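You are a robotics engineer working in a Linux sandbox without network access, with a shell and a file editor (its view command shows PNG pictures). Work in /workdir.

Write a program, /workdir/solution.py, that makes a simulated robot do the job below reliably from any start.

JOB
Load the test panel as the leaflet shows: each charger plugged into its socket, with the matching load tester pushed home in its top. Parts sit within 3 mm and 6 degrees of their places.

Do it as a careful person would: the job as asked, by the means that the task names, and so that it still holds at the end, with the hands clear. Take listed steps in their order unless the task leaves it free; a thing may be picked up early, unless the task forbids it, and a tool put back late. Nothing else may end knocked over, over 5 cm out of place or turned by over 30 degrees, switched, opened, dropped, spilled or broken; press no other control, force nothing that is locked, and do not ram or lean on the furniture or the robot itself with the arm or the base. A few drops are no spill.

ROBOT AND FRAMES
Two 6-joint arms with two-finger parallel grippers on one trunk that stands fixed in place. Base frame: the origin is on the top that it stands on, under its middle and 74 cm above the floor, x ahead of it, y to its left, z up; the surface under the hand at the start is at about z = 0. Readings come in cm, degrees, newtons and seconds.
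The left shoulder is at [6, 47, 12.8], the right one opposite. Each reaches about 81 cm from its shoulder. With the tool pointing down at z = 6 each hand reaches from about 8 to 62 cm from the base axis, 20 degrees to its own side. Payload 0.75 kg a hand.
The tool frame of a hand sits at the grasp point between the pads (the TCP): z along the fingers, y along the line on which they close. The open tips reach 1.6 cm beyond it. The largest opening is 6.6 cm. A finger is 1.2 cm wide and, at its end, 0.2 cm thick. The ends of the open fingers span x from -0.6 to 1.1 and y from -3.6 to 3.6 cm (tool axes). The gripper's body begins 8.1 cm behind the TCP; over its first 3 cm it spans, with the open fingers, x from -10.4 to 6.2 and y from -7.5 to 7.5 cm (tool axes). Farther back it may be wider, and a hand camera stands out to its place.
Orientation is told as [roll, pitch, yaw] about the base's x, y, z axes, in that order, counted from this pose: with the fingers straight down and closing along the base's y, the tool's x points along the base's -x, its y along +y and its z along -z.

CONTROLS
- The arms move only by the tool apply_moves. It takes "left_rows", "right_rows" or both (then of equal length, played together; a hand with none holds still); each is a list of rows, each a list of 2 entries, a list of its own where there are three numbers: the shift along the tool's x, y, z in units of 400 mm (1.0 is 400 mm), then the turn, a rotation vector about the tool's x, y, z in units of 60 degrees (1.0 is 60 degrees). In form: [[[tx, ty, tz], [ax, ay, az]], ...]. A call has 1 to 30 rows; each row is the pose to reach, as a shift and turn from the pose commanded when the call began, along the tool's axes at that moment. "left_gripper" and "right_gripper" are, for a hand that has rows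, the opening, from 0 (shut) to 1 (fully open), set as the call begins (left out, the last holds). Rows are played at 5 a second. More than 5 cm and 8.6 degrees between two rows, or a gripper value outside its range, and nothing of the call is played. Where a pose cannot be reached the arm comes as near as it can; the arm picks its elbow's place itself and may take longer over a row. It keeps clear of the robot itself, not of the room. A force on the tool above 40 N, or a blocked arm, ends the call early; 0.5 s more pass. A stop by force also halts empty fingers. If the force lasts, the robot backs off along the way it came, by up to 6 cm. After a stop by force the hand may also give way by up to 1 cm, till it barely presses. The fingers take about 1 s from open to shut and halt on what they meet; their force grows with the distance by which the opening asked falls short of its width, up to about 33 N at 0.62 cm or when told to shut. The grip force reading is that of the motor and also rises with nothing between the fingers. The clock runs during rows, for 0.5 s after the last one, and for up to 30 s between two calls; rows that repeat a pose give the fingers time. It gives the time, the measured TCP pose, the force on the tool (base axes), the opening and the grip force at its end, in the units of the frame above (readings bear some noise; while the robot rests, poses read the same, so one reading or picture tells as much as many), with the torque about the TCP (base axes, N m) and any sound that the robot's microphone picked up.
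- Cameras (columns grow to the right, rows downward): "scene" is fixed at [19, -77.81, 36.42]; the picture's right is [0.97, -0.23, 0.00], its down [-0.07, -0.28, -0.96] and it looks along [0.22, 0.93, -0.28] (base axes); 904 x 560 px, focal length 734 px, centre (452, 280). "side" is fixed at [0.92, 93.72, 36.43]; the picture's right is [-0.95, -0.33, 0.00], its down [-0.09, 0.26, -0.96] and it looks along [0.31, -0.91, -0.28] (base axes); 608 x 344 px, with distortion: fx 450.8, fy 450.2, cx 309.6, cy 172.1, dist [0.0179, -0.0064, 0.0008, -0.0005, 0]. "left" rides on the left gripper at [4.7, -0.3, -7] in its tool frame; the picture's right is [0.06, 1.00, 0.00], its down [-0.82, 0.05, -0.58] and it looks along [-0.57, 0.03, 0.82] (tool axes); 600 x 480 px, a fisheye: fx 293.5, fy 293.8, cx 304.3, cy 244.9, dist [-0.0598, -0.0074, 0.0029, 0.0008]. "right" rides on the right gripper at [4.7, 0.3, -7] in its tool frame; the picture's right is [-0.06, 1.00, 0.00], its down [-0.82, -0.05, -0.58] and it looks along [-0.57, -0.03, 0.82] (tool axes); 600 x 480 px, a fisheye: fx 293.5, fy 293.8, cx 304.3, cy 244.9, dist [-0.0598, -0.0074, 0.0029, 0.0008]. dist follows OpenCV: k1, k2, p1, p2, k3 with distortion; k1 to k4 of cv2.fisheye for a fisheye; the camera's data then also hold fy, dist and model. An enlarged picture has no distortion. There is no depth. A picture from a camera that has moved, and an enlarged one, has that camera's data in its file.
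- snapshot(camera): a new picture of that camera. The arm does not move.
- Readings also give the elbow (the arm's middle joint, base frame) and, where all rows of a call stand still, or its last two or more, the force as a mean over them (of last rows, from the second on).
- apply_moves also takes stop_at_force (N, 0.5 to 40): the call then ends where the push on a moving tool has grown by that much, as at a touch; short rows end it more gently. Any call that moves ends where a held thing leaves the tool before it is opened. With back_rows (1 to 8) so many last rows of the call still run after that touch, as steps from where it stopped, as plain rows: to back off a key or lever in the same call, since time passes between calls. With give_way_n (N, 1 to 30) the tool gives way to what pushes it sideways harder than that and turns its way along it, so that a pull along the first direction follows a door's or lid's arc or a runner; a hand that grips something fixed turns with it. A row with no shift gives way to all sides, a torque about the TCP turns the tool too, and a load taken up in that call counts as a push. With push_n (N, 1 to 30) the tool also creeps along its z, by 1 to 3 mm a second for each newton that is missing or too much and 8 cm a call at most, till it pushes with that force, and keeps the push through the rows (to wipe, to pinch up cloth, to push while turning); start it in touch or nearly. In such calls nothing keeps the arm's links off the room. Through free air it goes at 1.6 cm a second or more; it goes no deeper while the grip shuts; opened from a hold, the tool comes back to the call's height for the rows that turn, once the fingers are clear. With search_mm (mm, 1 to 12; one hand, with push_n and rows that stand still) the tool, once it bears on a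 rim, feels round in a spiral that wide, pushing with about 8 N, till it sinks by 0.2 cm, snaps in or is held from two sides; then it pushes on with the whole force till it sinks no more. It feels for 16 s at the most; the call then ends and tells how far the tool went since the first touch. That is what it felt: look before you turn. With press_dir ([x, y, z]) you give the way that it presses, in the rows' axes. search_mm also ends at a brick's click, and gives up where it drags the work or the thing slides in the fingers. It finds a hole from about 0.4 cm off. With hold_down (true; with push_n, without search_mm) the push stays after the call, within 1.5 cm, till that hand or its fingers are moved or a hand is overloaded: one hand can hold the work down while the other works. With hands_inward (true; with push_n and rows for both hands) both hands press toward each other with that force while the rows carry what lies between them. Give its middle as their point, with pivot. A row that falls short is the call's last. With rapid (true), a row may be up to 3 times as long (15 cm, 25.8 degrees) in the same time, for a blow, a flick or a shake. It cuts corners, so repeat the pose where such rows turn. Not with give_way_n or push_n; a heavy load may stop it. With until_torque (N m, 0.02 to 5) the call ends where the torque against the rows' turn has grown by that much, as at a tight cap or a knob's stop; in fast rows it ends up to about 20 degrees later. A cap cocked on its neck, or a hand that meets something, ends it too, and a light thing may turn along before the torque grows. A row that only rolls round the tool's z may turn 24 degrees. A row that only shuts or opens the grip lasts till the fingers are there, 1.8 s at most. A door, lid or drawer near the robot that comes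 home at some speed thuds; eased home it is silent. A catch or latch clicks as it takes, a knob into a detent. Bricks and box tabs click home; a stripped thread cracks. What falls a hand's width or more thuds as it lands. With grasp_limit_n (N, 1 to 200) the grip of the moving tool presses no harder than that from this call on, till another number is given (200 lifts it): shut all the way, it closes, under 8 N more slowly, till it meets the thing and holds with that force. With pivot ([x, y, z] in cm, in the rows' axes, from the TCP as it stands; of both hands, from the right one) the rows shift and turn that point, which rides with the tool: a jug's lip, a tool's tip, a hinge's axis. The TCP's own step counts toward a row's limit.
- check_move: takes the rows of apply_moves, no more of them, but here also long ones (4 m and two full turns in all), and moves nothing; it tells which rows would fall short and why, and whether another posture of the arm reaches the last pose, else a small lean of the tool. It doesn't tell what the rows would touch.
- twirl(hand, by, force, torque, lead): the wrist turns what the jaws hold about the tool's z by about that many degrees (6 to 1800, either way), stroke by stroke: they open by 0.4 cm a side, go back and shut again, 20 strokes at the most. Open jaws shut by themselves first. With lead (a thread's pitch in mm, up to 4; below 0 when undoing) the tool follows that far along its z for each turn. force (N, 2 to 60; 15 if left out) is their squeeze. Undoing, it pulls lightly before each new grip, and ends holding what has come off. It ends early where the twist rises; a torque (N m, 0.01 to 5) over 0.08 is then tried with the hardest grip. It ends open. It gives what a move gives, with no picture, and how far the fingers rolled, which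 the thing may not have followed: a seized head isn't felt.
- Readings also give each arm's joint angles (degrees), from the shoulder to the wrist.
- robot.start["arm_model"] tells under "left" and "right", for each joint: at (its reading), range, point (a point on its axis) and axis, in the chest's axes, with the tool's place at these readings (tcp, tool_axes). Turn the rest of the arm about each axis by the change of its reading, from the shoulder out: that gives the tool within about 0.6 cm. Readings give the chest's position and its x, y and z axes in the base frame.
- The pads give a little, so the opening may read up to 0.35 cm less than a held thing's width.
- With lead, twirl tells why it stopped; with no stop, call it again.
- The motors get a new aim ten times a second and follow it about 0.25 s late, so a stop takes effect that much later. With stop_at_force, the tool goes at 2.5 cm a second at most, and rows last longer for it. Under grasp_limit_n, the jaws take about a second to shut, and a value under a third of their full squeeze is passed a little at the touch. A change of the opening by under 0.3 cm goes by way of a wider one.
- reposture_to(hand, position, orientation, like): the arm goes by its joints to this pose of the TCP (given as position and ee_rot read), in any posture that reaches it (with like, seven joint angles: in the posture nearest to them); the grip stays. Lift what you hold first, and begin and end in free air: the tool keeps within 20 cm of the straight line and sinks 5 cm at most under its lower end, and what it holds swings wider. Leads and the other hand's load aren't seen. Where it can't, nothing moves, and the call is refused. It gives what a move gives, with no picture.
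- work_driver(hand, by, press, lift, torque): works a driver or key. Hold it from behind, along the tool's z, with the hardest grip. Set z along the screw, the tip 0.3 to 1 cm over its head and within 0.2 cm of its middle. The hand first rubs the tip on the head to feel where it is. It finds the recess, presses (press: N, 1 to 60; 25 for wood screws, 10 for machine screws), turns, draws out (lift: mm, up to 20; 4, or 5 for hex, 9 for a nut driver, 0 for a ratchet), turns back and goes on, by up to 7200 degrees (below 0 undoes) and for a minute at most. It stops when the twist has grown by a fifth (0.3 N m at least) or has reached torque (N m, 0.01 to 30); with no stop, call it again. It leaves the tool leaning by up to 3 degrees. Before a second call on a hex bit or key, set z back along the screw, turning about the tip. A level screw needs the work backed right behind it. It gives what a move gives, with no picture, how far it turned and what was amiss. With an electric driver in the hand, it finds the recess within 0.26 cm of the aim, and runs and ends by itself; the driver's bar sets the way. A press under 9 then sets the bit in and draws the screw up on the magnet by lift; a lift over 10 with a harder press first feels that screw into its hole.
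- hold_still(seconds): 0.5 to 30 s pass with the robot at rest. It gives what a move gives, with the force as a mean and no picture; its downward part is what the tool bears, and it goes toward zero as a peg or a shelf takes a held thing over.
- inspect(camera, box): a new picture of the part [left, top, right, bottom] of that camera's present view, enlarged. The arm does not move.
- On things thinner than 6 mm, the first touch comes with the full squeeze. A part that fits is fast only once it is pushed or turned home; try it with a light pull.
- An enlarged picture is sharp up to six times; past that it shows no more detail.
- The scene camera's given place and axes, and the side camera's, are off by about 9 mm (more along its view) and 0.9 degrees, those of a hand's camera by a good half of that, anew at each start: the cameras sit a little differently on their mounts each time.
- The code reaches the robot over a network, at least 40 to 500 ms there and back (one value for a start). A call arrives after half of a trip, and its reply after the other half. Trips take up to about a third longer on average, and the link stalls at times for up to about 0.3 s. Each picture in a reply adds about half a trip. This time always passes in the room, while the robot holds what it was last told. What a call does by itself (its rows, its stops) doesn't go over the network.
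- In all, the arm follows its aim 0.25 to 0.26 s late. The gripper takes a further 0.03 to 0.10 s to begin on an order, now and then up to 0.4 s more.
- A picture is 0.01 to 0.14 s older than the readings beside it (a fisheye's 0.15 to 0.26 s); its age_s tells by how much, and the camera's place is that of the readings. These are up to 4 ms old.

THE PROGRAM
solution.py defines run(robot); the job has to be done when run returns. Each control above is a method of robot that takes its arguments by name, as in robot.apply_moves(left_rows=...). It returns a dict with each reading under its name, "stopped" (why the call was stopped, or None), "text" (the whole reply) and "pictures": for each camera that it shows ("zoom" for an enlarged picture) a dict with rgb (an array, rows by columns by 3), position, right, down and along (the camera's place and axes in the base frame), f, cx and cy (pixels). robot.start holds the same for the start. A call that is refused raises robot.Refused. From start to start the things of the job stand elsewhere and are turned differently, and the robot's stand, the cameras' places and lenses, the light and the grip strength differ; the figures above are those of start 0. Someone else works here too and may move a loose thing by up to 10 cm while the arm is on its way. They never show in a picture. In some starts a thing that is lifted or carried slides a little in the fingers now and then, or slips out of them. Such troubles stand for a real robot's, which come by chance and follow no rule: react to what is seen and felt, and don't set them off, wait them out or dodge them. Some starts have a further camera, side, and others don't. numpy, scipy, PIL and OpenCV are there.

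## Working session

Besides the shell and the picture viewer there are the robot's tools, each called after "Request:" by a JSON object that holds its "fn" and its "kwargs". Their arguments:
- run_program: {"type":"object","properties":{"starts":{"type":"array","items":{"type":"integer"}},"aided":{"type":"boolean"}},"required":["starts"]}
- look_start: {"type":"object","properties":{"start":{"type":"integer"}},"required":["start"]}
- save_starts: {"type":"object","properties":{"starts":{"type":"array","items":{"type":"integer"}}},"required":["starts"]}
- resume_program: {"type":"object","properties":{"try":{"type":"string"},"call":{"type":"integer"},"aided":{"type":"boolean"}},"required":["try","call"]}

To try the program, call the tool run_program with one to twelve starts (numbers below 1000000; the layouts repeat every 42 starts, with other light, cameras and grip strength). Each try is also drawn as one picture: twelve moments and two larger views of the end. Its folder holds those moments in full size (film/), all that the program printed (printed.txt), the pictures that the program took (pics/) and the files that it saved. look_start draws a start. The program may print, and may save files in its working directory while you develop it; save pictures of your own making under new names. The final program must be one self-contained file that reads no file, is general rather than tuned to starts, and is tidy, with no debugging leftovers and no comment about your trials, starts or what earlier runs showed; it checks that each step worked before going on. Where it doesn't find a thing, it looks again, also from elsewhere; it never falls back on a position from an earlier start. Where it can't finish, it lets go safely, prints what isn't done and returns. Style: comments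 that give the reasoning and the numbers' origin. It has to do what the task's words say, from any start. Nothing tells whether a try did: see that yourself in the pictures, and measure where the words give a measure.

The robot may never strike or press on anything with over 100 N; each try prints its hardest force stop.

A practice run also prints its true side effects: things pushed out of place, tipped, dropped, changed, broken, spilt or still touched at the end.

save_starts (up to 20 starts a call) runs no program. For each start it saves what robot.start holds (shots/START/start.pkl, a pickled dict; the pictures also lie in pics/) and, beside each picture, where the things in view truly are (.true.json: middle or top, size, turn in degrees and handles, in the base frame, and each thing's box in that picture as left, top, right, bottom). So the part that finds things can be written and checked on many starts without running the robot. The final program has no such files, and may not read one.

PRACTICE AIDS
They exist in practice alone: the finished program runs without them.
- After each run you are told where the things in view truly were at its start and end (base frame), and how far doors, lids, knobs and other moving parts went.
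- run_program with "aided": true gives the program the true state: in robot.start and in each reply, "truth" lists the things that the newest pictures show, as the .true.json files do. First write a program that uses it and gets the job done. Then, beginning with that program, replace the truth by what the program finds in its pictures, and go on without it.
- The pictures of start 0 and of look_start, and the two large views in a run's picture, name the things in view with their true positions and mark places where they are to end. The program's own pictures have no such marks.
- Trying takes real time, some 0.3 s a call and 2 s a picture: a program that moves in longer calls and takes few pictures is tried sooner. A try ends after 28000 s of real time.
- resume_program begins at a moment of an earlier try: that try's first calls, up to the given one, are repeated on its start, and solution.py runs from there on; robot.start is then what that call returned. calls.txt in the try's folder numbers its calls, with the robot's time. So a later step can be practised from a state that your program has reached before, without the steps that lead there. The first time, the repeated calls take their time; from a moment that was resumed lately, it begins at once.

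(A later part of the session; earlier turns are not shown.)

```bash
cd /workdir; cat > survey.py <<'E'
import json,glob,pickle,os
for s in range(46):
    th={}
    for f in glob.glob(f'shots/{s}/pics/*.true.json'):
        j=json.load(open(f))
        for t in j['things']:
            th[(t['name'],tuple(t.get('centre',[])))]=t
        ks=set(j.keys())
    d=pickle.load(open(f'shots/{s}/start.pkl','rb'))
    print('---',s,list(d['pictures']),d['pictures']['scene']['position'],d['pictures']['scene']['rgb'].shape,round(d['pictures']['scene']['f']),ks-{'time_s','things'}, d['left_position'],d['right_position'], d['arm_model']['left']['point'][1])
    for k in sorted(th):
        t=th[k]
        if 'tester' in k[0]: continue
        print('   ',k[0][:14].ljust(14),t.get('centre'),t.get('size'),t.get('yaw'),t.get('tilt'),t.get('foot_top_z'),[x for x in t if x not in('name','centre','size','yaw','tilt','foot_top_z','box')])
    print('    T',[(k[0][0],k[1][:2],th[k]['yaw']) for k in sorted(th) if 'tester' in k[0]])
E
python3 survey.py | head -230
```

```text
--- 0 ['scene', 'right', 'left', 'side'] [ 19.   -77.81  36.42] (560, 904, 3) 734 set() [36.28, 20.83, 23.05] [34.04, -9.91, 22.93] [6.0, 47.0, 0.0]
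    black fast cha [43.7, 16.0, 3.3] [4.4, 2.8, 6.9] 179.0 17 [-0.4, 7.0] []
    black fast cha [50.6, 12.4, 1.4] [4.4, 2.8, 6.9] 94.0 90 [0.0, 2.8] []
    green fast cha [40.3, 48.0, 1.4] [4.4, 2.8, 6.9] 68.0 90 [0.0, 2.8] []
    green fast cha [50.8, 32.0, 1.4] [4.4, 2.8, 6.9] -20.0 90 [0.0, 2.8] []
    leaflet        [66.6, 1.6, 13.3] [42.0, 19.3, 26.5] -89.0 0 [0.0, 26.5] []
    white fast cha [22.1, 40.2, 1.4] [4.4, 2.8, 6.9] -31.0 90 [0.0, 2.8] []
    white fast cha [22.2, 26.7, 1.4] [4.4, 2.8, 6.9] -155.0 90 [0.0, 2.8] []
    T [('b', (33.4, -25.5), -90.0), ('b', (40.6, -25.5), -90.0), ('r', (33.4, -20.2), -90.0), ('r', (40.6, -20.2), -90.0), ('y', (33.4, -30.8), -90.0), ('y', (40.6, -30.8), -90.0)]
--- 1 ['scene', 'right', 'left', 'side'] [-15.92 -42.78  82.24] (560, 904, 3) 757 set() [28.97, 1.65, 22.9] [35.65, -33.47, 27.67] [6.0, 47.0, 0.0]
    black fast cha [47.9, 23.8, 1.4] [4.4, 2.8, 6.9] 153.0 90 [0.0, 2.8] []
    black fast cha [54.2, 33.7, 1.4] [4.4, 2.8, 6.9] 61.0 90 [0.0, 2.8] []
    green fast cha [14.0, 20.4, 1.4] [4.4, 2.8, 6.9] 74.0 90 [0.0, 2.8] []
    green fast cha [48.5, -7.0, 1.4] [4.4, 2.8, 6.9] -91.0 90 [0.0, 2.8] []
    leaflet        [65.2, -0.1, 13.3] [42.0, 19.3, 26.5] -93.0 0 [0.0, 26.5] []
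    white fast cha [21.3, 12.4, 1.4] [4.4, 2.8, 6.9] 95.0 90 [0.0, 2.8] []
    white fast cha [37.2, 11.7, 3.0] [4.4, 2.8, 6.9] 0.0 29 [-0.7, 6.7] []
    T [('b', (33.4, -30.5), -90.0), ('b', (40.6, -30.5), -90.0), ('r', (33.4, -25.2), -90.0), ('r', (40.6, -25.2), -90.0), ('y', (33.4, -35.8), -90.0), ('y', (40.6, -35.8), -90.0)]
--- 2 ['scene', 'right', 'left', 'side'] [-15.13  55.51  90.15] (560, 904, 3) 617 set() [39.65, 46.93, 25.87] [42.2, -39.85, 26.28] [6.0, 47.0, 0.0]
    black fast cha [15.9, 35.3, 1.4] [4.4, 2.8, 6.9] -57.0 90 [0.0, 2.8] []
    black fast cha [43.8, 24.8, 1.4] [4.4, 2.8, 6.9] 77.0 90 [0.0, 2.8] []
    green fast cha [10.9, 5.9, 1.4] [4.4, 2.8, 6.9] -128.0 90 [0.0, 2.8] []
    green fast cha [44.5, -11.3, 1.4] [4.4, 2.8, 6.9] -86.0 90 [0.0, 2.8] []
    leaflet        [58.2, -2.4, 13.3] [42.0, 19.3, 26.5] -88.0 0 [0.0, 26.5] []
    white fast cha [17.7, 21.3, 1.4] [4.4, 2.8, 6.9] -171.0 90 [0.0, 2.8] []
    white fast cha [30.0, 6.3, 4.2] [4.4, 2.8, 6.9] -32.0 0 [0.8, 7.7] []
    T [('b', (28.4, -35.5), -90.0), ('b', (35.6, -35.5), -90.0), ('r', (28.4, -30.2), -90.0), ('r', (35.6, -30.2), -90.0), ('y', (28.4, -40.8), -90.0), ('y', (35.6, -40.8), -90.0)]
--- 3 ['scene', 'right', 'left', 'side'] [ 8.63 81.77 65.07] (560, 904, 3) 606 set() [31.79, 15.64, 23.07] [33.8, -10.5, 22.89] [6.0, 47.0, 0.0]
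    black fast cha [48.7, 10.6, 1.4] [4.4, 2.8, 6.9] 86.0 90 [0.0, 2.8] []
    black fast cha [60.1, 23.8, 1.4] [4.4, 2.8, 6.9] -44.0 90 [0.0, 2.8] []
    green fast cha [43.3, 45.4, 1.4] [4.4, 2.8, 6.9] 93.0 90 [0.0, 2.8] []
    green fast cha [57.1, 36.9, 1.4] [4.4, 2.8, 6.9] -78.0 90 [0.0, 2.8] []
    leaflet        [65.5, -6.6, 13.3] [42.0, 19.3, 26.5] -91.0 0 [0.0, 26.5] []
    white fast cha [18.5, 27.9, 1.4] [4.4, 2.8, 6.9] -165.0 90 [0.0, 2.8] []
    white fast cha [26.8, 32.2, 2.2] [4.4, 2.8, 6.9] 122.0 90 [0.0, 4.4] []
    T [('b', (33.4, -25.5), -90.0), ('b', (40.6, -25.5), -90.0), ('r', (33.4, -20.2), -90.0), ('r', (40.6, -20.2), -90.0), ('y', (33.4, -30.8), -90.0), ('y', (40.6, -30.8), -90.0)]
--- 4 ['scene', 'right', 'left', 'side'] [-10.37  61.08  85.98] (560, 904, 3) 729 set() [31.63, 27.38, 23.16] [28.76, -3.91, 25.17] [6.0, 47.0, 0.0]
    black fast cha [31.2, 49.6, 1.4] [4.4, 2.8, 6.9] -58.0 90 [0.0, 2.8] []
    black fast cha [45.7, 19.9, 1.4] [4.4, 2.8, 6.9] 59.0 90 [0.0, 2.8] []
    green fast cha [42.1, 49.3, 1.4] [4.4, 2.8, 6.9] 2.0 90 [0.0, 2.8] []
    green fast cha [42.9, 10.6, 1.4] [4.4, 2.8, 6.9] -11.0 90 [0.0, 2.8] []
    leaflet        [59.6, 12.4, 13.3] [42.0, 19.3, 26.5] -90.0 0 [0.0, 26.5] []
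    white fast cha [5.9, 25.8, 1.4] [4.4, 2.8, 6.9] -163.0 90 [0.0, 2.8] []
    white fast cha [44.0, 34.8, 1.4] [4.4, 2.8, 6.9] -162.0 90 [0.0, 2.8] []
    T [('b', (28.4, -20.5), -90.0), ('b', (35.6, -20.5), -90.0), ('r', (28.4, -15.2), -90.0), ('r', (35.6, -15.2), -90.0), ('y', (28.4, -25.8), -90.0), ('y', (35.6, -25.8), -90.0)]
--- 5 ['scene', 'right', 'left', 'side'] [-24.04 -43.99  69.63] (560, 904, 3) 761 set() [28.58, 20.99, 30.61] [35.13, -4.57, 22.83] [6.0, 47.0, 0.0]
    black fast cha [39.9, 47.5, 1.4] [4.4, 2.8, 6.9] -161.0 90 [0.0, 2.8] []
    black fast cha [44.3, 10.5, 1.4] [4.4, 2.8, 6.9] 114.0 90 [0.0, 2.8] []
    green fast cha [26.7, 49.9, 1.4] [4.4, 2.8, 6.9] -92.0 90 [0.0, 2.8] []
    green fast cha [44.0, 30.7, 1.4] [4.4, 2.8, 6.9] 107.0 90 [0.0, 2.8] []
    leaflet        [60.9, 2.8, 13.3] [42.0, 19.3, 26.5] -90.0 0 [0.0, 26.5] []
    white fast cha [7.9, 28.4, 1.4] [4.4, 2.8, 6.9] -177.0 90 [0.0, 2.8] []
    white fast cha [15.2, 26.6, 1.4] [4.4, 2.8, 6.9] -99.0 90 [0.0, 2.8] []
    T [('b', (28.4, -20.5), -90.0), ('b', (35.6, -20.5), -90.0), ('r', (28.4, -15.2), -90.0), ('r', (35.6, -15.2), -90.0), ('y', (28.4, -25.8), -90.0), ('y', (35.6, -25.8), -90.0)]
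--- 6 ['scene', 'right', 'left', 'side'] [ -4.32 -67.23  80.85] (560, 904, 3) 613 set() [29.07, 0.34, 22.81] [32.2, -34.22, 30.65] [6.0, 47.0, 0.0]
    black fast cha [25.2, 11.0, 1.4] [4.4, 2.8, 6.9] -31.0 90 [0.0, 2.8] []
    black fast cha [46.5, 14.0, 1.4] [4.4, 2.8, 6.9] 19.0 90 [0.0, 2.8] []
    green fast cha [13.2, -6.6, 1.4] [4.4, 2.8, 6.9] -30.0 90 [0.0, 2.8] []
    green fast cha [49.0, 4.9, 1.4] [4.4, 2.8, 6.9] -89.0 90 [0.0, 2.8] []
    leaflet        [63.4, -8.3, 13.3] [42.0, 19.3, 26.5] -83.0 0 [0.0, 26.5] []
    white fast cha [16.6, 18.6, 1.4] [4.4, 2.8, 6.9] -36.0 90 [0.0, 2.8] []
    white fast cha [34.8, 33.7, 1.4] [4.4, 2.8, 6.9] -134.0 90 [0.0, 2.8] []
    T [('b', (33.4, -40.5), -90.0), ('b', (40.6, -40.5), -90.0), ('r', (33.4, -35.2), -90.0), ('r', (40.6, -35.2), -90.0), ('y', (33.4, -45.8), -90.0), ('y', (40.6, -45.8), -90.0)]
--- 7 ['scene', 'right', 'left', 'side'] [-37.8   99.19  88.03] (560, 904, 3) 769 set() [28.48, 21.12, 30.38] [34.68, -7.26, 22.85] [6.0, 47.0, 0.0]
    black fast cha [5.8, 15.2, 1.4] [4.4, 2.8, 6.9] -128.0 90 [0.0, 2.8] []
    black fast cha [48.1, 33.9, 1.4] [4.4, 2.8, 6.9] 77.0 90 [0.0, 2.8] []
    green fast cha [4.6, 29.3, 1.4] [4.4, 2.8, 6.9] -39.0 90 [0.0, 2.8] []
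    green fast cha [37.6, 22.6, 1.4] [4.4, 2.8, 6.9] 161.0 90 [0.0, 2.8] []
    leaflet        [53.2, 1.9, 13.3] [42.0, 19.3, 26.5] -89.0 0 [0.0, 26.5] []
    white fast cha [23.4, 39.7, 4.2] [4.4, 2.8, 6.9] -90.0 0 [0.7, 7.6] []
    white fast cha [35.5, 50.8, 1.4] [4.4, 2.8, 6.9] 88.0 90 [0.0, 2.8] []
    T [('b', (23.4, -20.5), -90.0), ('b', (30.6, -20.5), -90.0), ('r', (23.4, -15.2), -90.0), ('r', (30.6, -15.2), -90.0), ('y', (23.4, -25.8), -90.0), ('y', (30.6, -25.8), -90.0)]
--- 8 ['scene', 'right', 'left', 'side'] [66.72 56.52 69.82] (560, 904, 3) 586 set() [34.18, 9.42, 25.24] [31.82, -15.55, 23.0] [6.0, 47.0, 0.0]
    black fast cha [12.8, 31.7, 1.4] [4.4, 2.8, 6.9] 65.0 90 [0.0, 2.8] []
    black fast cha [21.3, 20.3, 1.4] [4.4, 2.8, 6.9] -130.0 90 [0.0, 2.8] []
    green fast cha [50.2, 27.3, 1.4] [4.4, 2.8, 6.9] 76.0 90 [0.0, 2.8] []
    green fast cha [51.3, -0.7, 1.4] [4.4, 2.8, 6.9] -21.0 90 [0.0, 2.8] []
    leaflet        [66.8, 0.3, 13.3] [42.0, 19.3, 26.5] -90.0 0 [0.0, 26.5] []
    white fast cha [13.8, 14.7, 1.4] [4.4, 2.8, 6.9] 158.0 90 [0.0, 2.8] []
    white fast cha [50.4, 11.9, 1.4] [4.4, 2.8, 6.9] 61.0 90 [0.0, 2.8] []
    T [('b', (33.4, -25.5), -90.0), ('b', (40.6, -25.5), -90.0), ('r', (33.4, -20.2), -90.0), ('r', (40.6, -20.2), -90.0), ('y', (33.4, -30.8), -90.0), ('y', (40.6, -30.8), -90.0)]
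--- 9 ['scene', 'right', 'left', 'side'] [-30.51  71.22  72.27] (560, 904, 3) 748 set() [39.64, 46.95, 27.37] [30.38, -42.99, 27.88] [6.0, 47.0, 0.0]
    black fast cha [12.9, 33.5, 2.2] [4.4, 2.8, 6.9] -80.0 90 [0.0, 4.4] []
    black fast cha [35.2, 17.0, 1.4] [4.4, 2.8, 6.9] -10.0 90 [0.0, 2.8] []
    green fast cha [33.6, 25.9, 1.4] [4.4, 2.8, 6.9] -89.0 90 [0.0, 2.8] []
    green fast cha [34.1, -0.9, 1.4] [4.4, 2.8, 6.9] -68.0 90 [0.0, 2.8] []
    white fast cha [9.8, 12.8, 1.4] [4.4, 2.8, 6.9] -96.0 90 [0.0, 2.8] []
    white fast cha [30.5, 39.7, 1.4] [4.4, 2.8, 6.9] 175.0 90 [0.0, 2.8] []
    T [('b', (18.4, -30.5), -90.0), ('b', (25.6, -30.5), -90.0), ('r', (18.4, -25.2), -90.0), ('r', (25.6, -25.2), -90.0), ('y', (18.4, -35.8), -90.0), ('y', (25.6, -35.8), -90.0)]
--- 10 ['scene', 'right', 'left', 'side'] [-10.22  53.98  91.31] (560, 904, 3) 694 set() [39.58, 47.03, 20.46] [27.23, -31.82, 34.25] [6.0, 47.0, 0.0]
    black fast cha [12.3, 17.0, 1.4] [4.4, 2.8, 6.9] -56.0 90 [0.0, 2.8] []
    black fast cha [36.5, 37.0, 1.4] [4.4, 2.8, 6.9] -136.0 90 [0.0, 2.8] []
    green fast cha [34.9, 4.4, 1.4] [4.4, 2.8, 6.9] 35.0 90 [0.0, 2.8] []
    green fast cha [41.0, -9.0, 1.4] [4.4, 2.8, 6.9] -6.0 90 [0.0, 2.8] []
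    white fast cha [37.2, 18.1, 1.4] [4.4, 2.8, 6.9] -27.0 90 [0.0, 2.8] []
    white fast cha [40.7, 8.0, 1.4] [4.4, 2.8, 6.9] 101.0 90 [0.0, 2.8] []
    T [('b', (23.4, -35.5), -90.0), ('b', (30.6, -35.5), -90.0), ('r', (23.4, -30.2), -90.0), ('r', (30.6, -30.2), -90.0), ('y', (23.4, -40.8), -90.0), ('y', (30.6, -40.8), -90.0)]
--- 11 ['scene', 'right', 'left', 'side'] [63.82 66.26 67.61] (560, 904, 3) 616 set() [35.2, 4.65, 22.79] [34.19, -24.12, 23.12] [6.0, 47.0, 0.0]
    black fast cha [29.8, 38.7, 1.4] [4.4, 2.8, 6.9] 142.0 90 [0.0, 2.8] []
    black fast cha [49.0, 10.9, 1.4] [4.4, 2.8, 6.9] -94.0 90 [0.0, 2.8] []
    green fast cha [47.4, 1.1, 1.4] [4.4, 2.8, 6.9] 18.0 90 [0.0, 2.8] []
    green fast cha [48.7, -8.5, 1.4] [4.4, 2.8, 6.9] -143.0 90 [0.0, 2.8] []
    leaflet        [64.4, -8.7, 13.3] [42.0, 19.3, 26.5] -89.0 0 [0.0, 26.5] []
    white fast cha [17.4, 28.0, 1.4] [4.4, 2.8, 6.9] 133.0 90 [0.0, 2.8] []
    white fast cha [39.4, 11.0, 2.2] [4.4, 2.8, 6.9] -117.0 90 [0.0, 4.4] []
    T [('b', (33.4, -30.5), -90.0), ('b', (40.6, -30.5), -90.0), ('r', (33.4, -25.2), -90.0), ('r', (40.6, -25.2), -90.0), ('y', (33.4, -35.8), -90.0), ('y', (40.6, -35.8), -90.0)]
--- 12 ['scene', 'right', 'left', 'side'] [20.75 79.14 68.12] (560, 904, 3) 596 set() [34.12, 9.61, 25.64] [36.0, -21.38, 23.11] [6.0, 47.0, 0.0]
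    black fast cha [10.7, 8.2, 1.4] [4.4, 2.8, 6.9] 151.0 90 [0.0, 2.8] []
    black fast cha [42.5, 13.1, 1.4] [4.4, 2.8, 6.9] 1.0 90 [0.0, 2.8] []
    green fast cha [17.3, 28.9, 1.4] [4.4, 2.8, 6.9] -12.0 90 [0.0, 2.8] []
    green fast cha [41.8, 1.2, 1.4] [4.4, 2.8, 6.9] 32.0 90 [0.0, 2.8] []
    leaflet        [59.0, 9.7, 13.3] [42.0, 19.3, 26.5] -87.0 0 [0.0, 26.5] []
    white fast cha [42.9, 23.2, 1.4] [4.4, 2.8, 6.9] -160.0 90 [0.0, 2.8] []
    white fast cha [45.5, 40.4, 1.4] [4.4, 2.8, 6.9] -96.0 90 [0.0, 2.8] []
    T [('b', (28.4, -25.5), -90.0), ('b', (35.6, -25.5), -90.0), ('r', (28.4, -20.2), -90.0), ('r', (35.6, -20.2), -90.0), ('y', (28.4, -30.8), -90.0), ('y', (35.6, -30.8), -90.0)]
--- 13 ['scene', 'right', 'left', 'side'] [-29.53  66.74  77.1 ] (560, 904, 3) 769 set() [31.68, 15.92, 23.08] [34.4, -8.38, 22.81] [6.0, 47.0, 0.0]
    black fast cha [41.7, 19.8, 1.4] [4.4, 2.8, 6.9] 135.0 90 [0.0, 2.8] []
    black fast cha [46.3, 46.2, 1.4] [4.4, 2.8, 6.9] -110.0 90 [0.0, 2.8] []
    green fast cha [43.4, 38.8, 1.4] [4.4, 2.8, 6.9] 93.0 90 [0.0, 2.8] []
    green fast cha [47.3, 31.0, 1.4] [4.4, 2.8, 6.9] 165.0 90 [0.0, 2.8] []
    leaflet        [62.4, -0.7, 13.3] [42.0, 19.3, 26.5] -91.0 0 [0.0, 26.5] []
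    white fast cha [7.1, 16.5, 1.4] [4.4, 2.8, 6.9] -109.0 90 [0.0, 2.8] []
    white fast cha [44.5, 1.3, 1.4] [4.4, 2.8, 6.9] 56.0 90 [0.0, 2.8] []
    T [('b', (28.4, -20.5), -90.0), ('b', (35.6, -20.5), -90.0), ('r', (28.4, -15.2), -90.0), ('r', (35.6, -15.2), -90.0), ('y', (28.4, -25.8), -90.0), ('y', (35.6, -25.8), -90.0)]
--- 14 ['scene', 'right', 'left', 'side'] [65.46 60.56 73.56] (560, 904, 3) 574 set() [33.16, 12.54, 22.98] [30.87, -17.4, 25.77] [6.0, 47.0, 0.0]
    black fast cha [19.1, 17.7, 1.4] [4.4, 2.8, 6.9] 86.0 90 [0.0, 2.8] []
    black fast cha [55.9, 27.9, 1.4] [4.4, 2.8, 6.9] -41.0 90 [0.0, 2.8] []
    green fast cha [47.9, 11.9, 1.4] [4.4, 2.8, 6.9] -119.0 90 [0.0, 2.8] []
    green fast cha [49.4, 2.5, 1.4] [4.4, 2.8, 6.9] 66.0 90 [0.0, 2.8] []
    leaflet        [66.2, 0.4, 13.3] [42.0, 19.3, 26.5] -87.0 0 [0.0, 26.5] []
    white fast cha [20.0, 33.6, 1.4] [4.4, 2.8, 6.9] -55.0 90 [0.0, 2.8] []
    white fast cha [46.3, 21.0, 1.4] [4.4, 2.8, 6.9] 6.0 90 [0.0, 2.8] []
    T [('b', (33.4, -25.5), -90.0), ('b', (40.6, -25.5), -90.0), ('r', (33.4, -20.2), -90.0), ('r', (40.6, -20.2), -90.0), ('y', (33.4, -30.8), -90.0), ('y', (40.6, -30.8), -90.0)]
--- 15 ['scene', 'right', 'left', 'side'] [-11.06 -51.75  88.19] (560, 904, 3) 769 set() [29.23, 19.99, 30.8] [39.65, -46.97, 30.2] [6.0, 47.0, 0.0]
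    black fast cha [12.9, 24.4, 1.4] [4.4, 2.8, 6.9] -95.0 90 [0.0, 2.8] []
    black fast cha [58.5, 34.0, 1.4] [4.4, 2.8, 6.9] -122.0 90 [0.0, 2.8] []
    green fast cha [17.4, 37.1, 1.4] [4.4, 2.8, 6.9] -147.0 90 [0.0, 2.8] []
    green fast cha [22.2, 23.8, 1.4] [4.4, 2.8, 6.9] 135.0 90 [0.0, 2.8] []
    leaflet        [64.2, 6.1, 13.3] [42.0, 19.3, 26.5] -88.0 0 [0.0, 26.5] []
    white fast cha [38.6, 50.6, 1.4] [4.4, 2.8, 6.9] 150.0 90 [0.0, 2.8] []
    white fast cha [48.1, 16.7, 1.4] [4.4, 2.8, 6.9] 51.0 90 [0.0, 2.8] []
    T [('b', (33.4, -20.5), -90.0), ('b', (40.6, -20.5), -90.0), ('r', (33.4, -15.2), -90.0), ('r', (40.6, -15.2), -90.0), ('y', (33.4, -25.8), -90.0), ('y', (40.6, -25.8), -90.0)]
--- 16 ['scene', 'right', 'left', 'side'] [56.54 72.26 75.04] (560, 904, 3) 595 set() [34.5, 8.06, 25.25] [31.66, -15.91, 28.02] [6.0, 47.0, 0.0]
    black fast cha [11.8, 34.3, 1.4] [4.4, 2.8, 6.9] 7.0 90 [0.0, 2.8] []
    black fast cha [31.4, 43.4, 1.4] [4.4, 2.8, 6.9] -99.0 90 [0.0, 2.8] []
    green fast cha [44.2, -7.6, 1.4] [4.4, 2.8, 6.9] 24.0 90 [0.0, 2.8] []
    green fast cha [45.3, 4.3, 1.4] [4.4, 2.8, 6.9] -28.0 90 [0.0, 2.8] []
    leaflet        [61.5, 10.9, 13.3] [42.0, 19.3, 26.5] -87.0 0 [0.0, 26.5] []
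    white fast cha [12.4, 16.4, 1.4] [4.4, 2.8, 6.9] -148.0 90 [0.0, 2.8] []
    white fast cha [41.3, 30.4, 1.4] [4.4, 2.8, 6.9] 161.0 90 [0.0, 2.8] []
    T [('b', (28.4, -25.5), -90.0), ('b', (35.6, -25.5), -90.0), ('r', (28.4, -20.2), -90.0), ('r', (35.6, -20.2), -90.0), ('y', (28.4, -30.8), -90.0), ('y', (35.6, -30.8), -90.0)]
--- 17 ['scene', 'right', 'left', 'side'] [-11.3   53.4   92.59] (560, 904, 3) 667 set() [29.32, 19.98, 28.73] [34.95, -5.9, 22.83] [6.0, 47.0, 0.0]
    black fast cha [27.1, 25.7, 1.4] [4.4, 2.8, 6.9] 1.0 90 [0.0, 2.8] []
    black fast cha [53.9, 43.2, 1.4] [4.4, 2.8, 6.9] -25.0 90 [0.0, 2.8] []
    green fast cha [16.2, 27.6, 1.4] [4.4, 2.8, 6.9] -123.0 90 [0.0, 2.8] []
    green fast cha [18.2, 21.8, 1.4] [4.4, 2.8, 6.9] 69.0 90 [0.0, 2.8] []
    leaflet        [66.4, 6.3, 13.3] [42.0, 19.3, 26.5] -91.0 0 [0.0, 26.5] []
    white fast cha [37.2, 51.7, 1.4] [4.4, 2.8, 6.9] 8.0 90 [0.0, 2.8] []
    white fast cha [50.1, 24.4, 1.4] [4.4, 2.8, 6.9] 39.0 90 [0.0, 2.8] []
    T [('b', (33.4, -20.5), -90.0), ('b', (40.6, -20.5), -90.0), ('r', (33.4, -15.2), -90.0), ('r', (40.6, -15.2), -90.0), ('y', (33.4, -25.8), -90.0), ('y', (40.6, -25.8), -90.0)]
--- 18 ['scene', 'right', 'left', 'side'] [-25.29 -57.75  52.79] (560, 904, 3) 769 set() [28.12, 7.19, 27.01] [29.1, -20.23, 28.6] [6.0, 47.0, 0.0]
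    black fast cha [14.6, 15.0, 1.4] [4.4, 2.8, 6.9] -5.0 90 [0.0, 2.8] []
    black fast cha [23.4, 33.1, 1.4] [4.4, 2.8, 6.9] -162.0 90 [0.0, 2.8] []
    green fast cha [25.4, 27.8, 1.4] [4.4, 2.8, 6.9] 41.0 90 [0.0, 2.8] []
    green fast cha [30.3, 11.3, 2.7] [4.4, 2.8, 6.9] 179.0 40 [-0.8, 6.2] []
    leaflet        [66.9, -2.1, 13.3] [42.0, 19.3, 26.5] -89.0 0 [0.0, 26.5] []
    white fast cha [49.2, 14.7, 1.4] [4.4, 2.8, 6.9] 177.0 90 [0.0, 2.8] []
    white fast cha [49.2, 25.2, 1.4] [4.4, 2.8, 6.9] 84.0 90 [0.0, 2.8] []
    T [('b', (33.4, -30.5), -90.0), ('b', (40.6, -30.5), -90.0), ('r', (33.4, -25.2), -90.0), ('r', (40.6, -25.2), -90.0), ('y', (33.4, -35.8), -90.0), ('y', (40.6, -35.8), -90.0)]
--- 19 ['scene', 'right', 'left', 'side'] [-18.56  70.87 119.14] (560, 904, 3) 769 set() [35.44, 22.35, 23.04] [33.65, -11.12, 26.3] [6.0, 47.0, 0.0]
    black fast cha [15.5, 32.6, 1.4] [4.4, 2.8, 6.9] -127.0 90 [0.0, 2.8] []
    black fast cha [42.8, 48.1, 1.4] [4.4, 2.8, 6.9] -70.0 90 [0.0, 2.8] []
    green fast cha [48.0, 24.8, 1.4] [4.4, 2.8, 6.9] 14.0 90 [0.0, 2.8] []
    green fast cha [49.3, 35.7, 1.4] [4.4, 2.8, 6.9] 171.0 90 [0.0, 2.8] []
    leaflet        [65.8, 15.1, 13.3] [42.0, 19.3, 26.5] -85.0 0 [0.0, 26.5] []
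    white fast cha [17.8, 22.6, 1.4] [4.4, 2.8, 6.9] 12.0 90 [0.0, 2.8] []
    white fast cha [19.4, 46.4, 1.4] [4.4, 2.8, 6.9] 151.0 90 [0.0, 2.8] []
    T [('b', (33.4, -20.5), -90.0), ('b', (40.6, -20.5), -90.0), ('r', (33.4, -15.2), -90.0), ('r', (40.6, -15.2), -90.0), ('y', (33.4, -25.8), -90.0), ('y', (40.6, -25.8), -90.0)]
--- 20 ['scene', 'right', 'left', 'side'] [48.74 74.74 67.67] (560, 904, 3) 558 set() [34.57, 7.78, 22.83] [37.97, -25.4, 23.11] [6.0, 47.0, 0.0]
    black fast cha [37.8, 38.8, 1.4] [4.4, 2.8, 6.9] -3.0 90 [0.0, 2.8] []
    black fast cha [47.7, 16.1, 1.4] [4.4, 2.8, 6.9] 144.0 90 [0.0, 2.8] []
    green fast cha [21.3, 18.6, 2.2] [4.4, 2.8, 6.9] 7.0 90 [0.0, 4.4] []
    green fast cha [56.8, 27.7, 1.4] [4.4, 2.8, 6.9] 11.0 90 [0.0, 2.8] []
    leaflet        [66.2, -3.9, 13.3] [42.0, 19.3, 26.5] -93.0 0 [0.0, 26.5] []
    white fast cha [18.4, 35.5, 1.4] [4.4, 2.8, 6.9] 125.0 90 [0.0, 2.8] []
    white fast cha [49.1, 3.0, 1.4] [4.4, 2.8, 6.9] -79.0 90 [0.0, 2.8] []
    T [('b', (33.4, -30.5), -90.0), ('b', (40.6, -30.5), -90.0), ('r', (33.4, -25.2), -90.0), ('r', (40.6, -25.2), -90.0), ('y', (33.4, -35.8), -90.0), ('y', (40.6, -35.8), -90.0)]
--- 21 ['scene', 'right', 'left', 'side'] [ -6.52 -44.09  94.97] (560, 904, 3) 554 set() [26.64, 11.58, 28.73] [39.7, -46.97, 28.38] [6.0, 47.0, 0.0]
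    black fast cha [12.6, 33.9, 1.4] [4.4, 2.8, 6.9] 64.0 90 [0.0, 2.8] []
    black fast cha [45.6, 27.1, 1.4] [4.4, 2.8, 6.9] -142.0 90 [0.0, 2.8] []
    green fast cha [32.3, 16.4, 4.2] [4.4, 2.8, 6.9] 148.0 1 [0.8, 7.7] []
    green fast cha [32.8, 45.2, 1.4] [4.4, 2.8, 6.9] -144.0 90 [0.0, 2.8] []
    leaflet        [57.8, -8.8, 13.3] [42.0, 19.3, 26.5] -82.0 0 [0.0, 26.5] []
    white fast cha [49.6, 19.8, 1.4] [4.4, 2.8, 6.9] -129.0 90 [0.0, 2.8] []
    white fast cha [49.9, 35.0, 1.4] [4.4, 2.8, 6.9] 139.0 90 [0.0, 2.8] []
    T [('b', (28.4, -25.5), -90.0), ('b', (35.6, -25.5), -90.0), ('r', (28.4, -20.2), -90.0), ('r', (35.6, -20.2), -90.0), ('y', (28.4, -30.8), -90.0), ('y', (35.6, -30.8), -90.0)]
--- 22 ['scene', 'right', 'left', 'side'] [ -0.58 -70.1  124.64] (560, 904, 3) 769 set() [39.66, 46.97, 24.88] [32.69, -35.18, 25.33] [6.0, 47.0, 0.0]
    black fast cha [39.4, 31.5, 1.4] [4.4, 2.8, 6.9] 82.0 90 [0.0, 2.8] []
    black fast cha [46.0, 18.4, 1.4] [4.4, 2.8, 6.9] 9.0 90 [0.0, 2.8] []
    green fast cha [10.0, 16.1, 1.4] [4.4, 2.8, 6.9] -139.0 90 [0.0, 2.8] []
    green fast cha [12.7, 30.1, 1.4] [4.4, 2.8, 6.9] 178.0 90 [0.0, 2.8] []
    leaflet        [59.7, -9.4, 13.3] [42.0, 19.3, 26.5] -86.0 0 [0.0, 26.5] []
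    white fast cha [20.3, 31.3, 1.4] [4.4, 2.8, 6.9] 178.0 90 [0.0, 2.8] []
    white fast cha [42.3, -0.8, 1.4] [4.4, 2.8, 6.9] 142.0 90 [0.0, 2.8] []
    T [('b', (28.4, -35.5), -90.0), ('b', (35.6, -35.5), -90.0), ('r', (28.4, -30.2), -90.0), ('r', (35.6, -30.2), -90.0), ('y', (28.4, -40.8), -90.0), ('y', (35.6, -40.8), -90.0)]
--- 23 ['scene', 'right', 'left', 'side'] [13.21 80.18 71.43] (560, 904, 3) 596 set() [27.41, 9.59, 28.09] [33.94, -10.06, 22.9] [6.0, 47.0, 0.0]
    black fast cha [24.2, 46.5, 1.4] [4.4, 2.8, 6.9] -28.0 90 [0.0, 2.8] []
    black fast cha [46.1, 15.0, 1.4] [4.4, 2.8, 6.9] -88.0 90 [0.0, 2.8] []
    green fast cha [47.7, -1.2, 1.4] [4.4, 2.8, 6.9] -149.0 90 [0.0, 2.8] []
    green fast cha [52.3, 33.7, 2.2] [4.4, 2.8, 6.9] -141.0 90 [0.0, 4.4] []
    leaflet        [65.8, 11.2, 13.3] [42.0, 19.3, 26.5] -95.0 0 [0.0, 26.5] []
    white fast cha [23.8, 38.9, 1.4] [4.4, 2.8, 6.9] 163.0 90 [0.0, 2.8] []
    white fast cha [57.4, 41.6, 1.4] [4.4, 2.8, 6.9] -103.0 90 [0.0, 2.8] []
    T [('b', (33.4, -20.5), -90.0), ('b', (40.6, -20.5), -90.0), ('r', (33.4, -15.2), -90.0), ('r', (40.6, -15.2), -90.0), ('y', (33.4, -25.8), -90.0), ('y', (40.6, -25.8), -90.0)]
--- 24 ['scene', 'right', 'left', 'side'] [ 58.03 -11.96 101.97] (560, 904, 3) 719 set() [33.98, 10.26, 26.95] [30.3, -18.4, 29.62] [6.0, 47.0, 0.0]
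    black fast cha [9.5, 9.7, 1.4] [4.4, 2.8, 6.9] 85.0 90 [0.0, 2.8] []
    black fast cha [44.6, 33.2, 1.4] [4.4, 2.8, 6.9] 119.0 90 [0.0, 2.8] []
    green fast cha [26.1, 41.3, 1.4] [4.4, 2.8, 6.9] -11.0 90 [0.0, 2.8] []
    green fast cha [43.8, -4.0, 1.4] [4.4, 2.8, 6.9] -170.0 90 [0.0, 2.8] []
    leaflet        [61.3, 2.9, 13.3] [42.0, 19.3, 26.5] -92.0 0 [0.0, 26.5] []
    white fast cha [43.8, 20.5, 1.4] [4.4, 2.8, 6.9] -142.0 90 [0.0, 2.8] []
    white fast cha [45.0, 10.9, 1.4] [4.4, 2.8, 6.9] 70.0 90 [0.0, 2.8] []
    T [('b', (28.4, -30.5), -90.0), ('b', (35.6, -30.5), -90.0), ('r', (28.4, -25.2), -90.0), ('r', (35.6, -25.2), -90.0), ('y', (28.4, -35.8), -90.0), ('y', (35.6, -35.8), -90.0)]
--- 25 ['scene', 'right', 'left', 'side'] [-22.5   56.89  78.84] (560, 904, 3) 666 set() [32.03, 15.11, 23.09] [32.79, -13.33, 22.96] [6.0, 47.0, 0.0]
    black fast cha [41.7, 43.0, 1.4] [4.4, 2.8, 6.9] 64.0 90 [0.0, 2.8] []
    black fast cha [42.9, 26.4, 1.4] [4.4, 2.8, 6.9] 72.0 90 [0.0, 2.8] []
    green fast cha [16.7, 20.6, 1.4] [4.4, 2.8, 6.9] -56.0 90 [0.0, 2.8] []
    green fast cha [42.1, 9.2, 1.4] [4.4, 2.8, 6.9] -62.0 90 [0.0, 2.8] []
    leaflet        [59.2, 2.6, 13.3] [42.0, 19.3, 26.5] -89.0 0 [0.0, 26.5] []
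    white fast cha [19.0, 34.7, 1.4] [4.4, 2.8, 6.9] 174.0 90 [0.0, 2.8] []Traceback (most recent call last):
  File "/workdir/survey.py", line 10, in <module>
    print('---',s,list(d['pictures']),d['pictures']['scene']['position'],d['pictures']['scene']['rgb'].shape,round(d['pictures']['scene']['f']),ks-{'time_s','things'}, d['left_position'],d['right_position'], d['arm_model']['left']['point'][1])
    ~~~~~^^^^^^^^^^^^^^^^^^^^^^^^^^^^^^^^^^^^^^^^^^^^^^^^^^^^^^^^^^^^^^^^^^^^^^^^^^^^^^^^^^^^^^^^^^^^^^^^^^^^^^^^^^^^^^^^^^^^^^^^^^^^^^^^^^^^^^^^^^^^^^^^^^^^^^^^^^^^^^^^^^^^^^^^^^^^^^^^^^^^^^^^^^^^^^^^^^^^^^^^^^^^^^^^^^^^^^^^^^^^^^^^^^^^^^^^^^
BrokenPipeError: [Errno 32] Broken pipe
```

```bash
cd /workdir; cat > survey2.py <<'E'
import json,glob,pickle,os
import numpy as np
P=[]
for s in range(46):
    th={}
    for f in glob.glob(f'shots/{s}/pics/*.true.json'):
        j=json.load(open(f))
        for t in j['things']:
            th[(t['name'],tuple(t.get('centre',[])))]=t
    d=pickle.load(open(f'shots/{s}/start.pkl','rb'))
    ch=[t for k,t in th.items() if 'charger' in k[0]]
    odd=[(t['name'][:5],t['centre'],t['yaw'],t['tilt']) for t in ch if t['centre'][2]!=1.4]
    te=np.array([t['centre'] for k,t in th.items() if 'tester' in k[0]])
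    lf=[(t['centre'][:2],t['yaw']) for k,t in th.items() if 'leaf' in k[0]]
    c=np.array([t['centre'] for t in ch]); P+=list(c)
    D=np.linalg.norm(c[:,None,:2]-c[None,:,:2],axis=2)+99*np.eye(len(c))
    print(s,'side' in d['pictures'],len(ch),len(te),te.mean(0)[:2].round(1),lf,'mind %.1f'%D.min(),odd, set(k[0] for k in th if not any(w in k[0] for w in ('charger','tester','leaflet'))) or '')
P=np.array(P);print(P.min(0),P.max(0)); r=np.linalg.norm(P[:,:2]-[6,47],axis=1); print(np.sort(r).round(0)[[0,1,2,3,4,5,-8,-7,-6,-5,-4,-3,-2,-1]])
E
python3 survey2.py
python3 - <<'E'
from PIL import Image
for k,ss in enumerate([[2,3,7,8],[9,14,18,24]]):
    W=Image.new('RGB',(1808,1120))
    for i,s in enumerate(ss):
        W.paste(Image.open(f'/workdir/shots/{s}/pics/000_scene.png'),((i%2)*904,(i//2)*560))
    W.save(f'/workdir/pics/m{k}.png')
E
```

```text
0 True 6 6 [ 37.  -25.5] [([66.6, 1.6], -89.0)] mind 7.8 [('black', [43.7, 16.0, 3.3], 179.0, 17)] 
1 True 6 6 [ 37.  -30.5] [([65.2, -0.1], -93.0)] mind 10.8 [('white', [37.2, 11.7, 3.0], 0.0, 29)] 
2 True 6 6 [ 32.  -35.5] [([58.2, -2.4], -88.0)] mind 14.1 [('white', [30.0, 6.3, 4.2], -32.0, 0)] 
3 True 6 6 [ 37.  -25.5] [([65.5, -6.6], -91.0)] mind 9.3 [('white', [26.8, 32.2, 2.2], 122.0, 90)] 
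4 True 6 6 [ 32.  -20.5] [([59.6, 12.4], -90.0)] mind 9.7 [] 
5 True 6 6 [ 32.  -20.5] [([60.9, 2.8], -90.0)] mind 7.5 [] 
6 True 6 6 [ 37.  -40.5] [([63.4, -8.3], -83.0)] mind 9.4 [] 
7 True 6 6 [ 27.  -20.5] [([53.2, 1.9], -89.0)] mind 14.2 [('white', [23.4, 39.7, 4.2], -90.0, 0)] 
8 True 6 6 [ 37.  -25.5] [([66.8, 0.3], -90.0)] mind 9.4 [] 
9 True 6 6 [ 22.  -30.5] [] mind 9.0 [('black', [12.9, 33.5, 2.2], -80.0, 90)] 
10 True 6 6 [ 27.  -35.5] [] mind 6.8 [] 
11 True 6 6 [ 37.  -30.5] [([64.4, -8.7], -89.0)] mind 9.6 [('white', [39.4, 11.0, 2.2], -117.0, 90)] 
12 True 6 6 [ 32.  -25.5] [([59.0, 9.7], -87.0)] mind 10.1 [] 
13 True 6 6 [ 32.  -20.5] [([62.4, -0.7], -91.0)] mind 7.9 [] 
14 True 6 6 [ 37.  -25.5] [([66.2, 0.4], -87.0)] mind 9.2 [] 
15 True 6 6 [ 37.  -20.5] [([64.2, 6.1], -88.0)] mind 9.3 [] 
16 True 6 6 [ 32.  -25.5] [([61.5, 10.9], -87.0)] mind 12.0 [] 
17 True 6 6 [ 37.  -20.5] [([66.4, 6.3], -91.0)] mind 6.1 [] 
18 True 6 6 [ 37.  -30.5] [([66.9, -2.1], -89.0)] mind 5.7 [('green', [30.3, 11.3, 2.7], 179.0, 40)] 
19 True 6 6 [ 37.  -20.5] [([65.8, 15.1], -85.0)] mind 10.3 [] 
20 True 6 6 [ 37.  -30.5] [([66.2, -3.9], -93.0)] mind 13.2 [('green', [21.3, 18.6, 2.2], 7.0, 90)] 
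21 True 6 6 [ 32.  -25.5] [([57.8, -8.8], -82.0)] mind 8.3 [('green', [32.3, 16.4, 4.2], 148.0, 1)] 
22 True 6 6 [ 32.  -35.5] [([59.7, -9.4], -86.0)] mind 7.7 [] 
23 True 6 6 [ 37.  -20.5] [([65.8, 11.2], -95.0)] mind 7.6 [('green', [52.3, 33.7, 2.2], -141.0, 90)] 
24 True 6 6 [ 32.  -30.5] [([61.3, 2.9], -92.0)] mind 9.7 [] 
25 True 6 6 [ 32.  -25.5] [([59.2, 2.6], -89.0)] mind 6.1 [] 
26 True 6 6 [ 27.  -20.5] [([56.0, 2.2], -87.0)] mind 6.5 [] 
27 True 6 6 [ 32.  -35.5] [([59.4, -4.5], -86.0)] mind 6.1 [] 
28 True 6 6 [ 27.  -30.5] [([57.5, 0.5], -90.0)] mind 9.4 [] 
29 True 6 6 [ 37.  -25.5] [([66.1, 6.4], -86.0)] mind 9.7 [] 
30 True 6 6 [ 27.  -30.5] [([53.8, -2.5], -89.0)] mind 7.9 [('white', [33.5, 11.3, 2.7], -180.0, 41)] 
31 True 6 6 [ 37.  -20.5] [([65.9, 14.9], -86.0)] mind 10.1 [] 
32 True 6 6 [ 37.  -30.5] [([66.3, -2.2], -91.0)] mind 7.9 [] 
33 True 6 6 [ 37.  -20.5] [([66.9, 8.5], -89.0)] mind 7.9 [] 
34 True 6 6 [ 32.  -30.5] [([59.9, -8.1], -96.0)] mind 10.6 [] 
35 True 6 6 [ 22.  -30.5] [([50.0, -4.7], -90.0)] mind 10.5 [] 
36 True 6 6 [ 22.  -30.5] [([49.6, -1.0], -93.0)] mind 7.3 [] 
37 True 6 6 [ 37.  -35.5] [([65.8, -13.0], -85.0)] mind 6.3 [] 
38 True 6 6 [ 32.  -25.5] [([60.6, 4.6], -86.0)] mind 6.5 [('green', [43.0, -10.0, 1.6], -2.0, 81), ('green', [37.1, 15.8, 3.4], -27.0, 3)] 
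39 True 6 6 [ 37.  -35.5] [([65.5, -2.1], -88.0)] mind 14.3 [] 
40 True 6 6 [ 37.  -15.5] [([67.2, 10.5], -91.0)] mind 9.2 [] 
41 True 6 6 [ 27.  -30.5] [([56.8, 6.9], -90.0)] mind 6.8 [('white', [20.0, 11.7, 3.0], 0.0, 29)] 
42 True 6 6 [ 37.  -25.5] [([66.6, 1.6], -89.0)] mind 7.8 [('black', [43.7, 16.0, 3.3], 179.0, 17)] 
43 True 6 6 [ 37.  -30.5] [([65.2, -0.1], -93.0)] mind 10.8 [('white', [37.2, 11.7, 3.0], 0.0, 29)] 
44 True 6 6 [ 32.  -35.5] [([58.2, -2.4], -88.0)] mind 14.1 [('white', [30.0, 6.3, 4.2], -32.0, 0)] 
45 True 6 6 [ 37.  -25.5] [([65.5, -6.6], -91.0)] mind 9.3 [('white', [26.8, 32.2, 2.2], 122.0, 90)] 
[  2.4 -11.3   1.4] [60.1 53.7  4.2]
[13. 14. 15. 15. 15. 15. 69. 69. 70. 70. 70. 70. 71. 72.]
```

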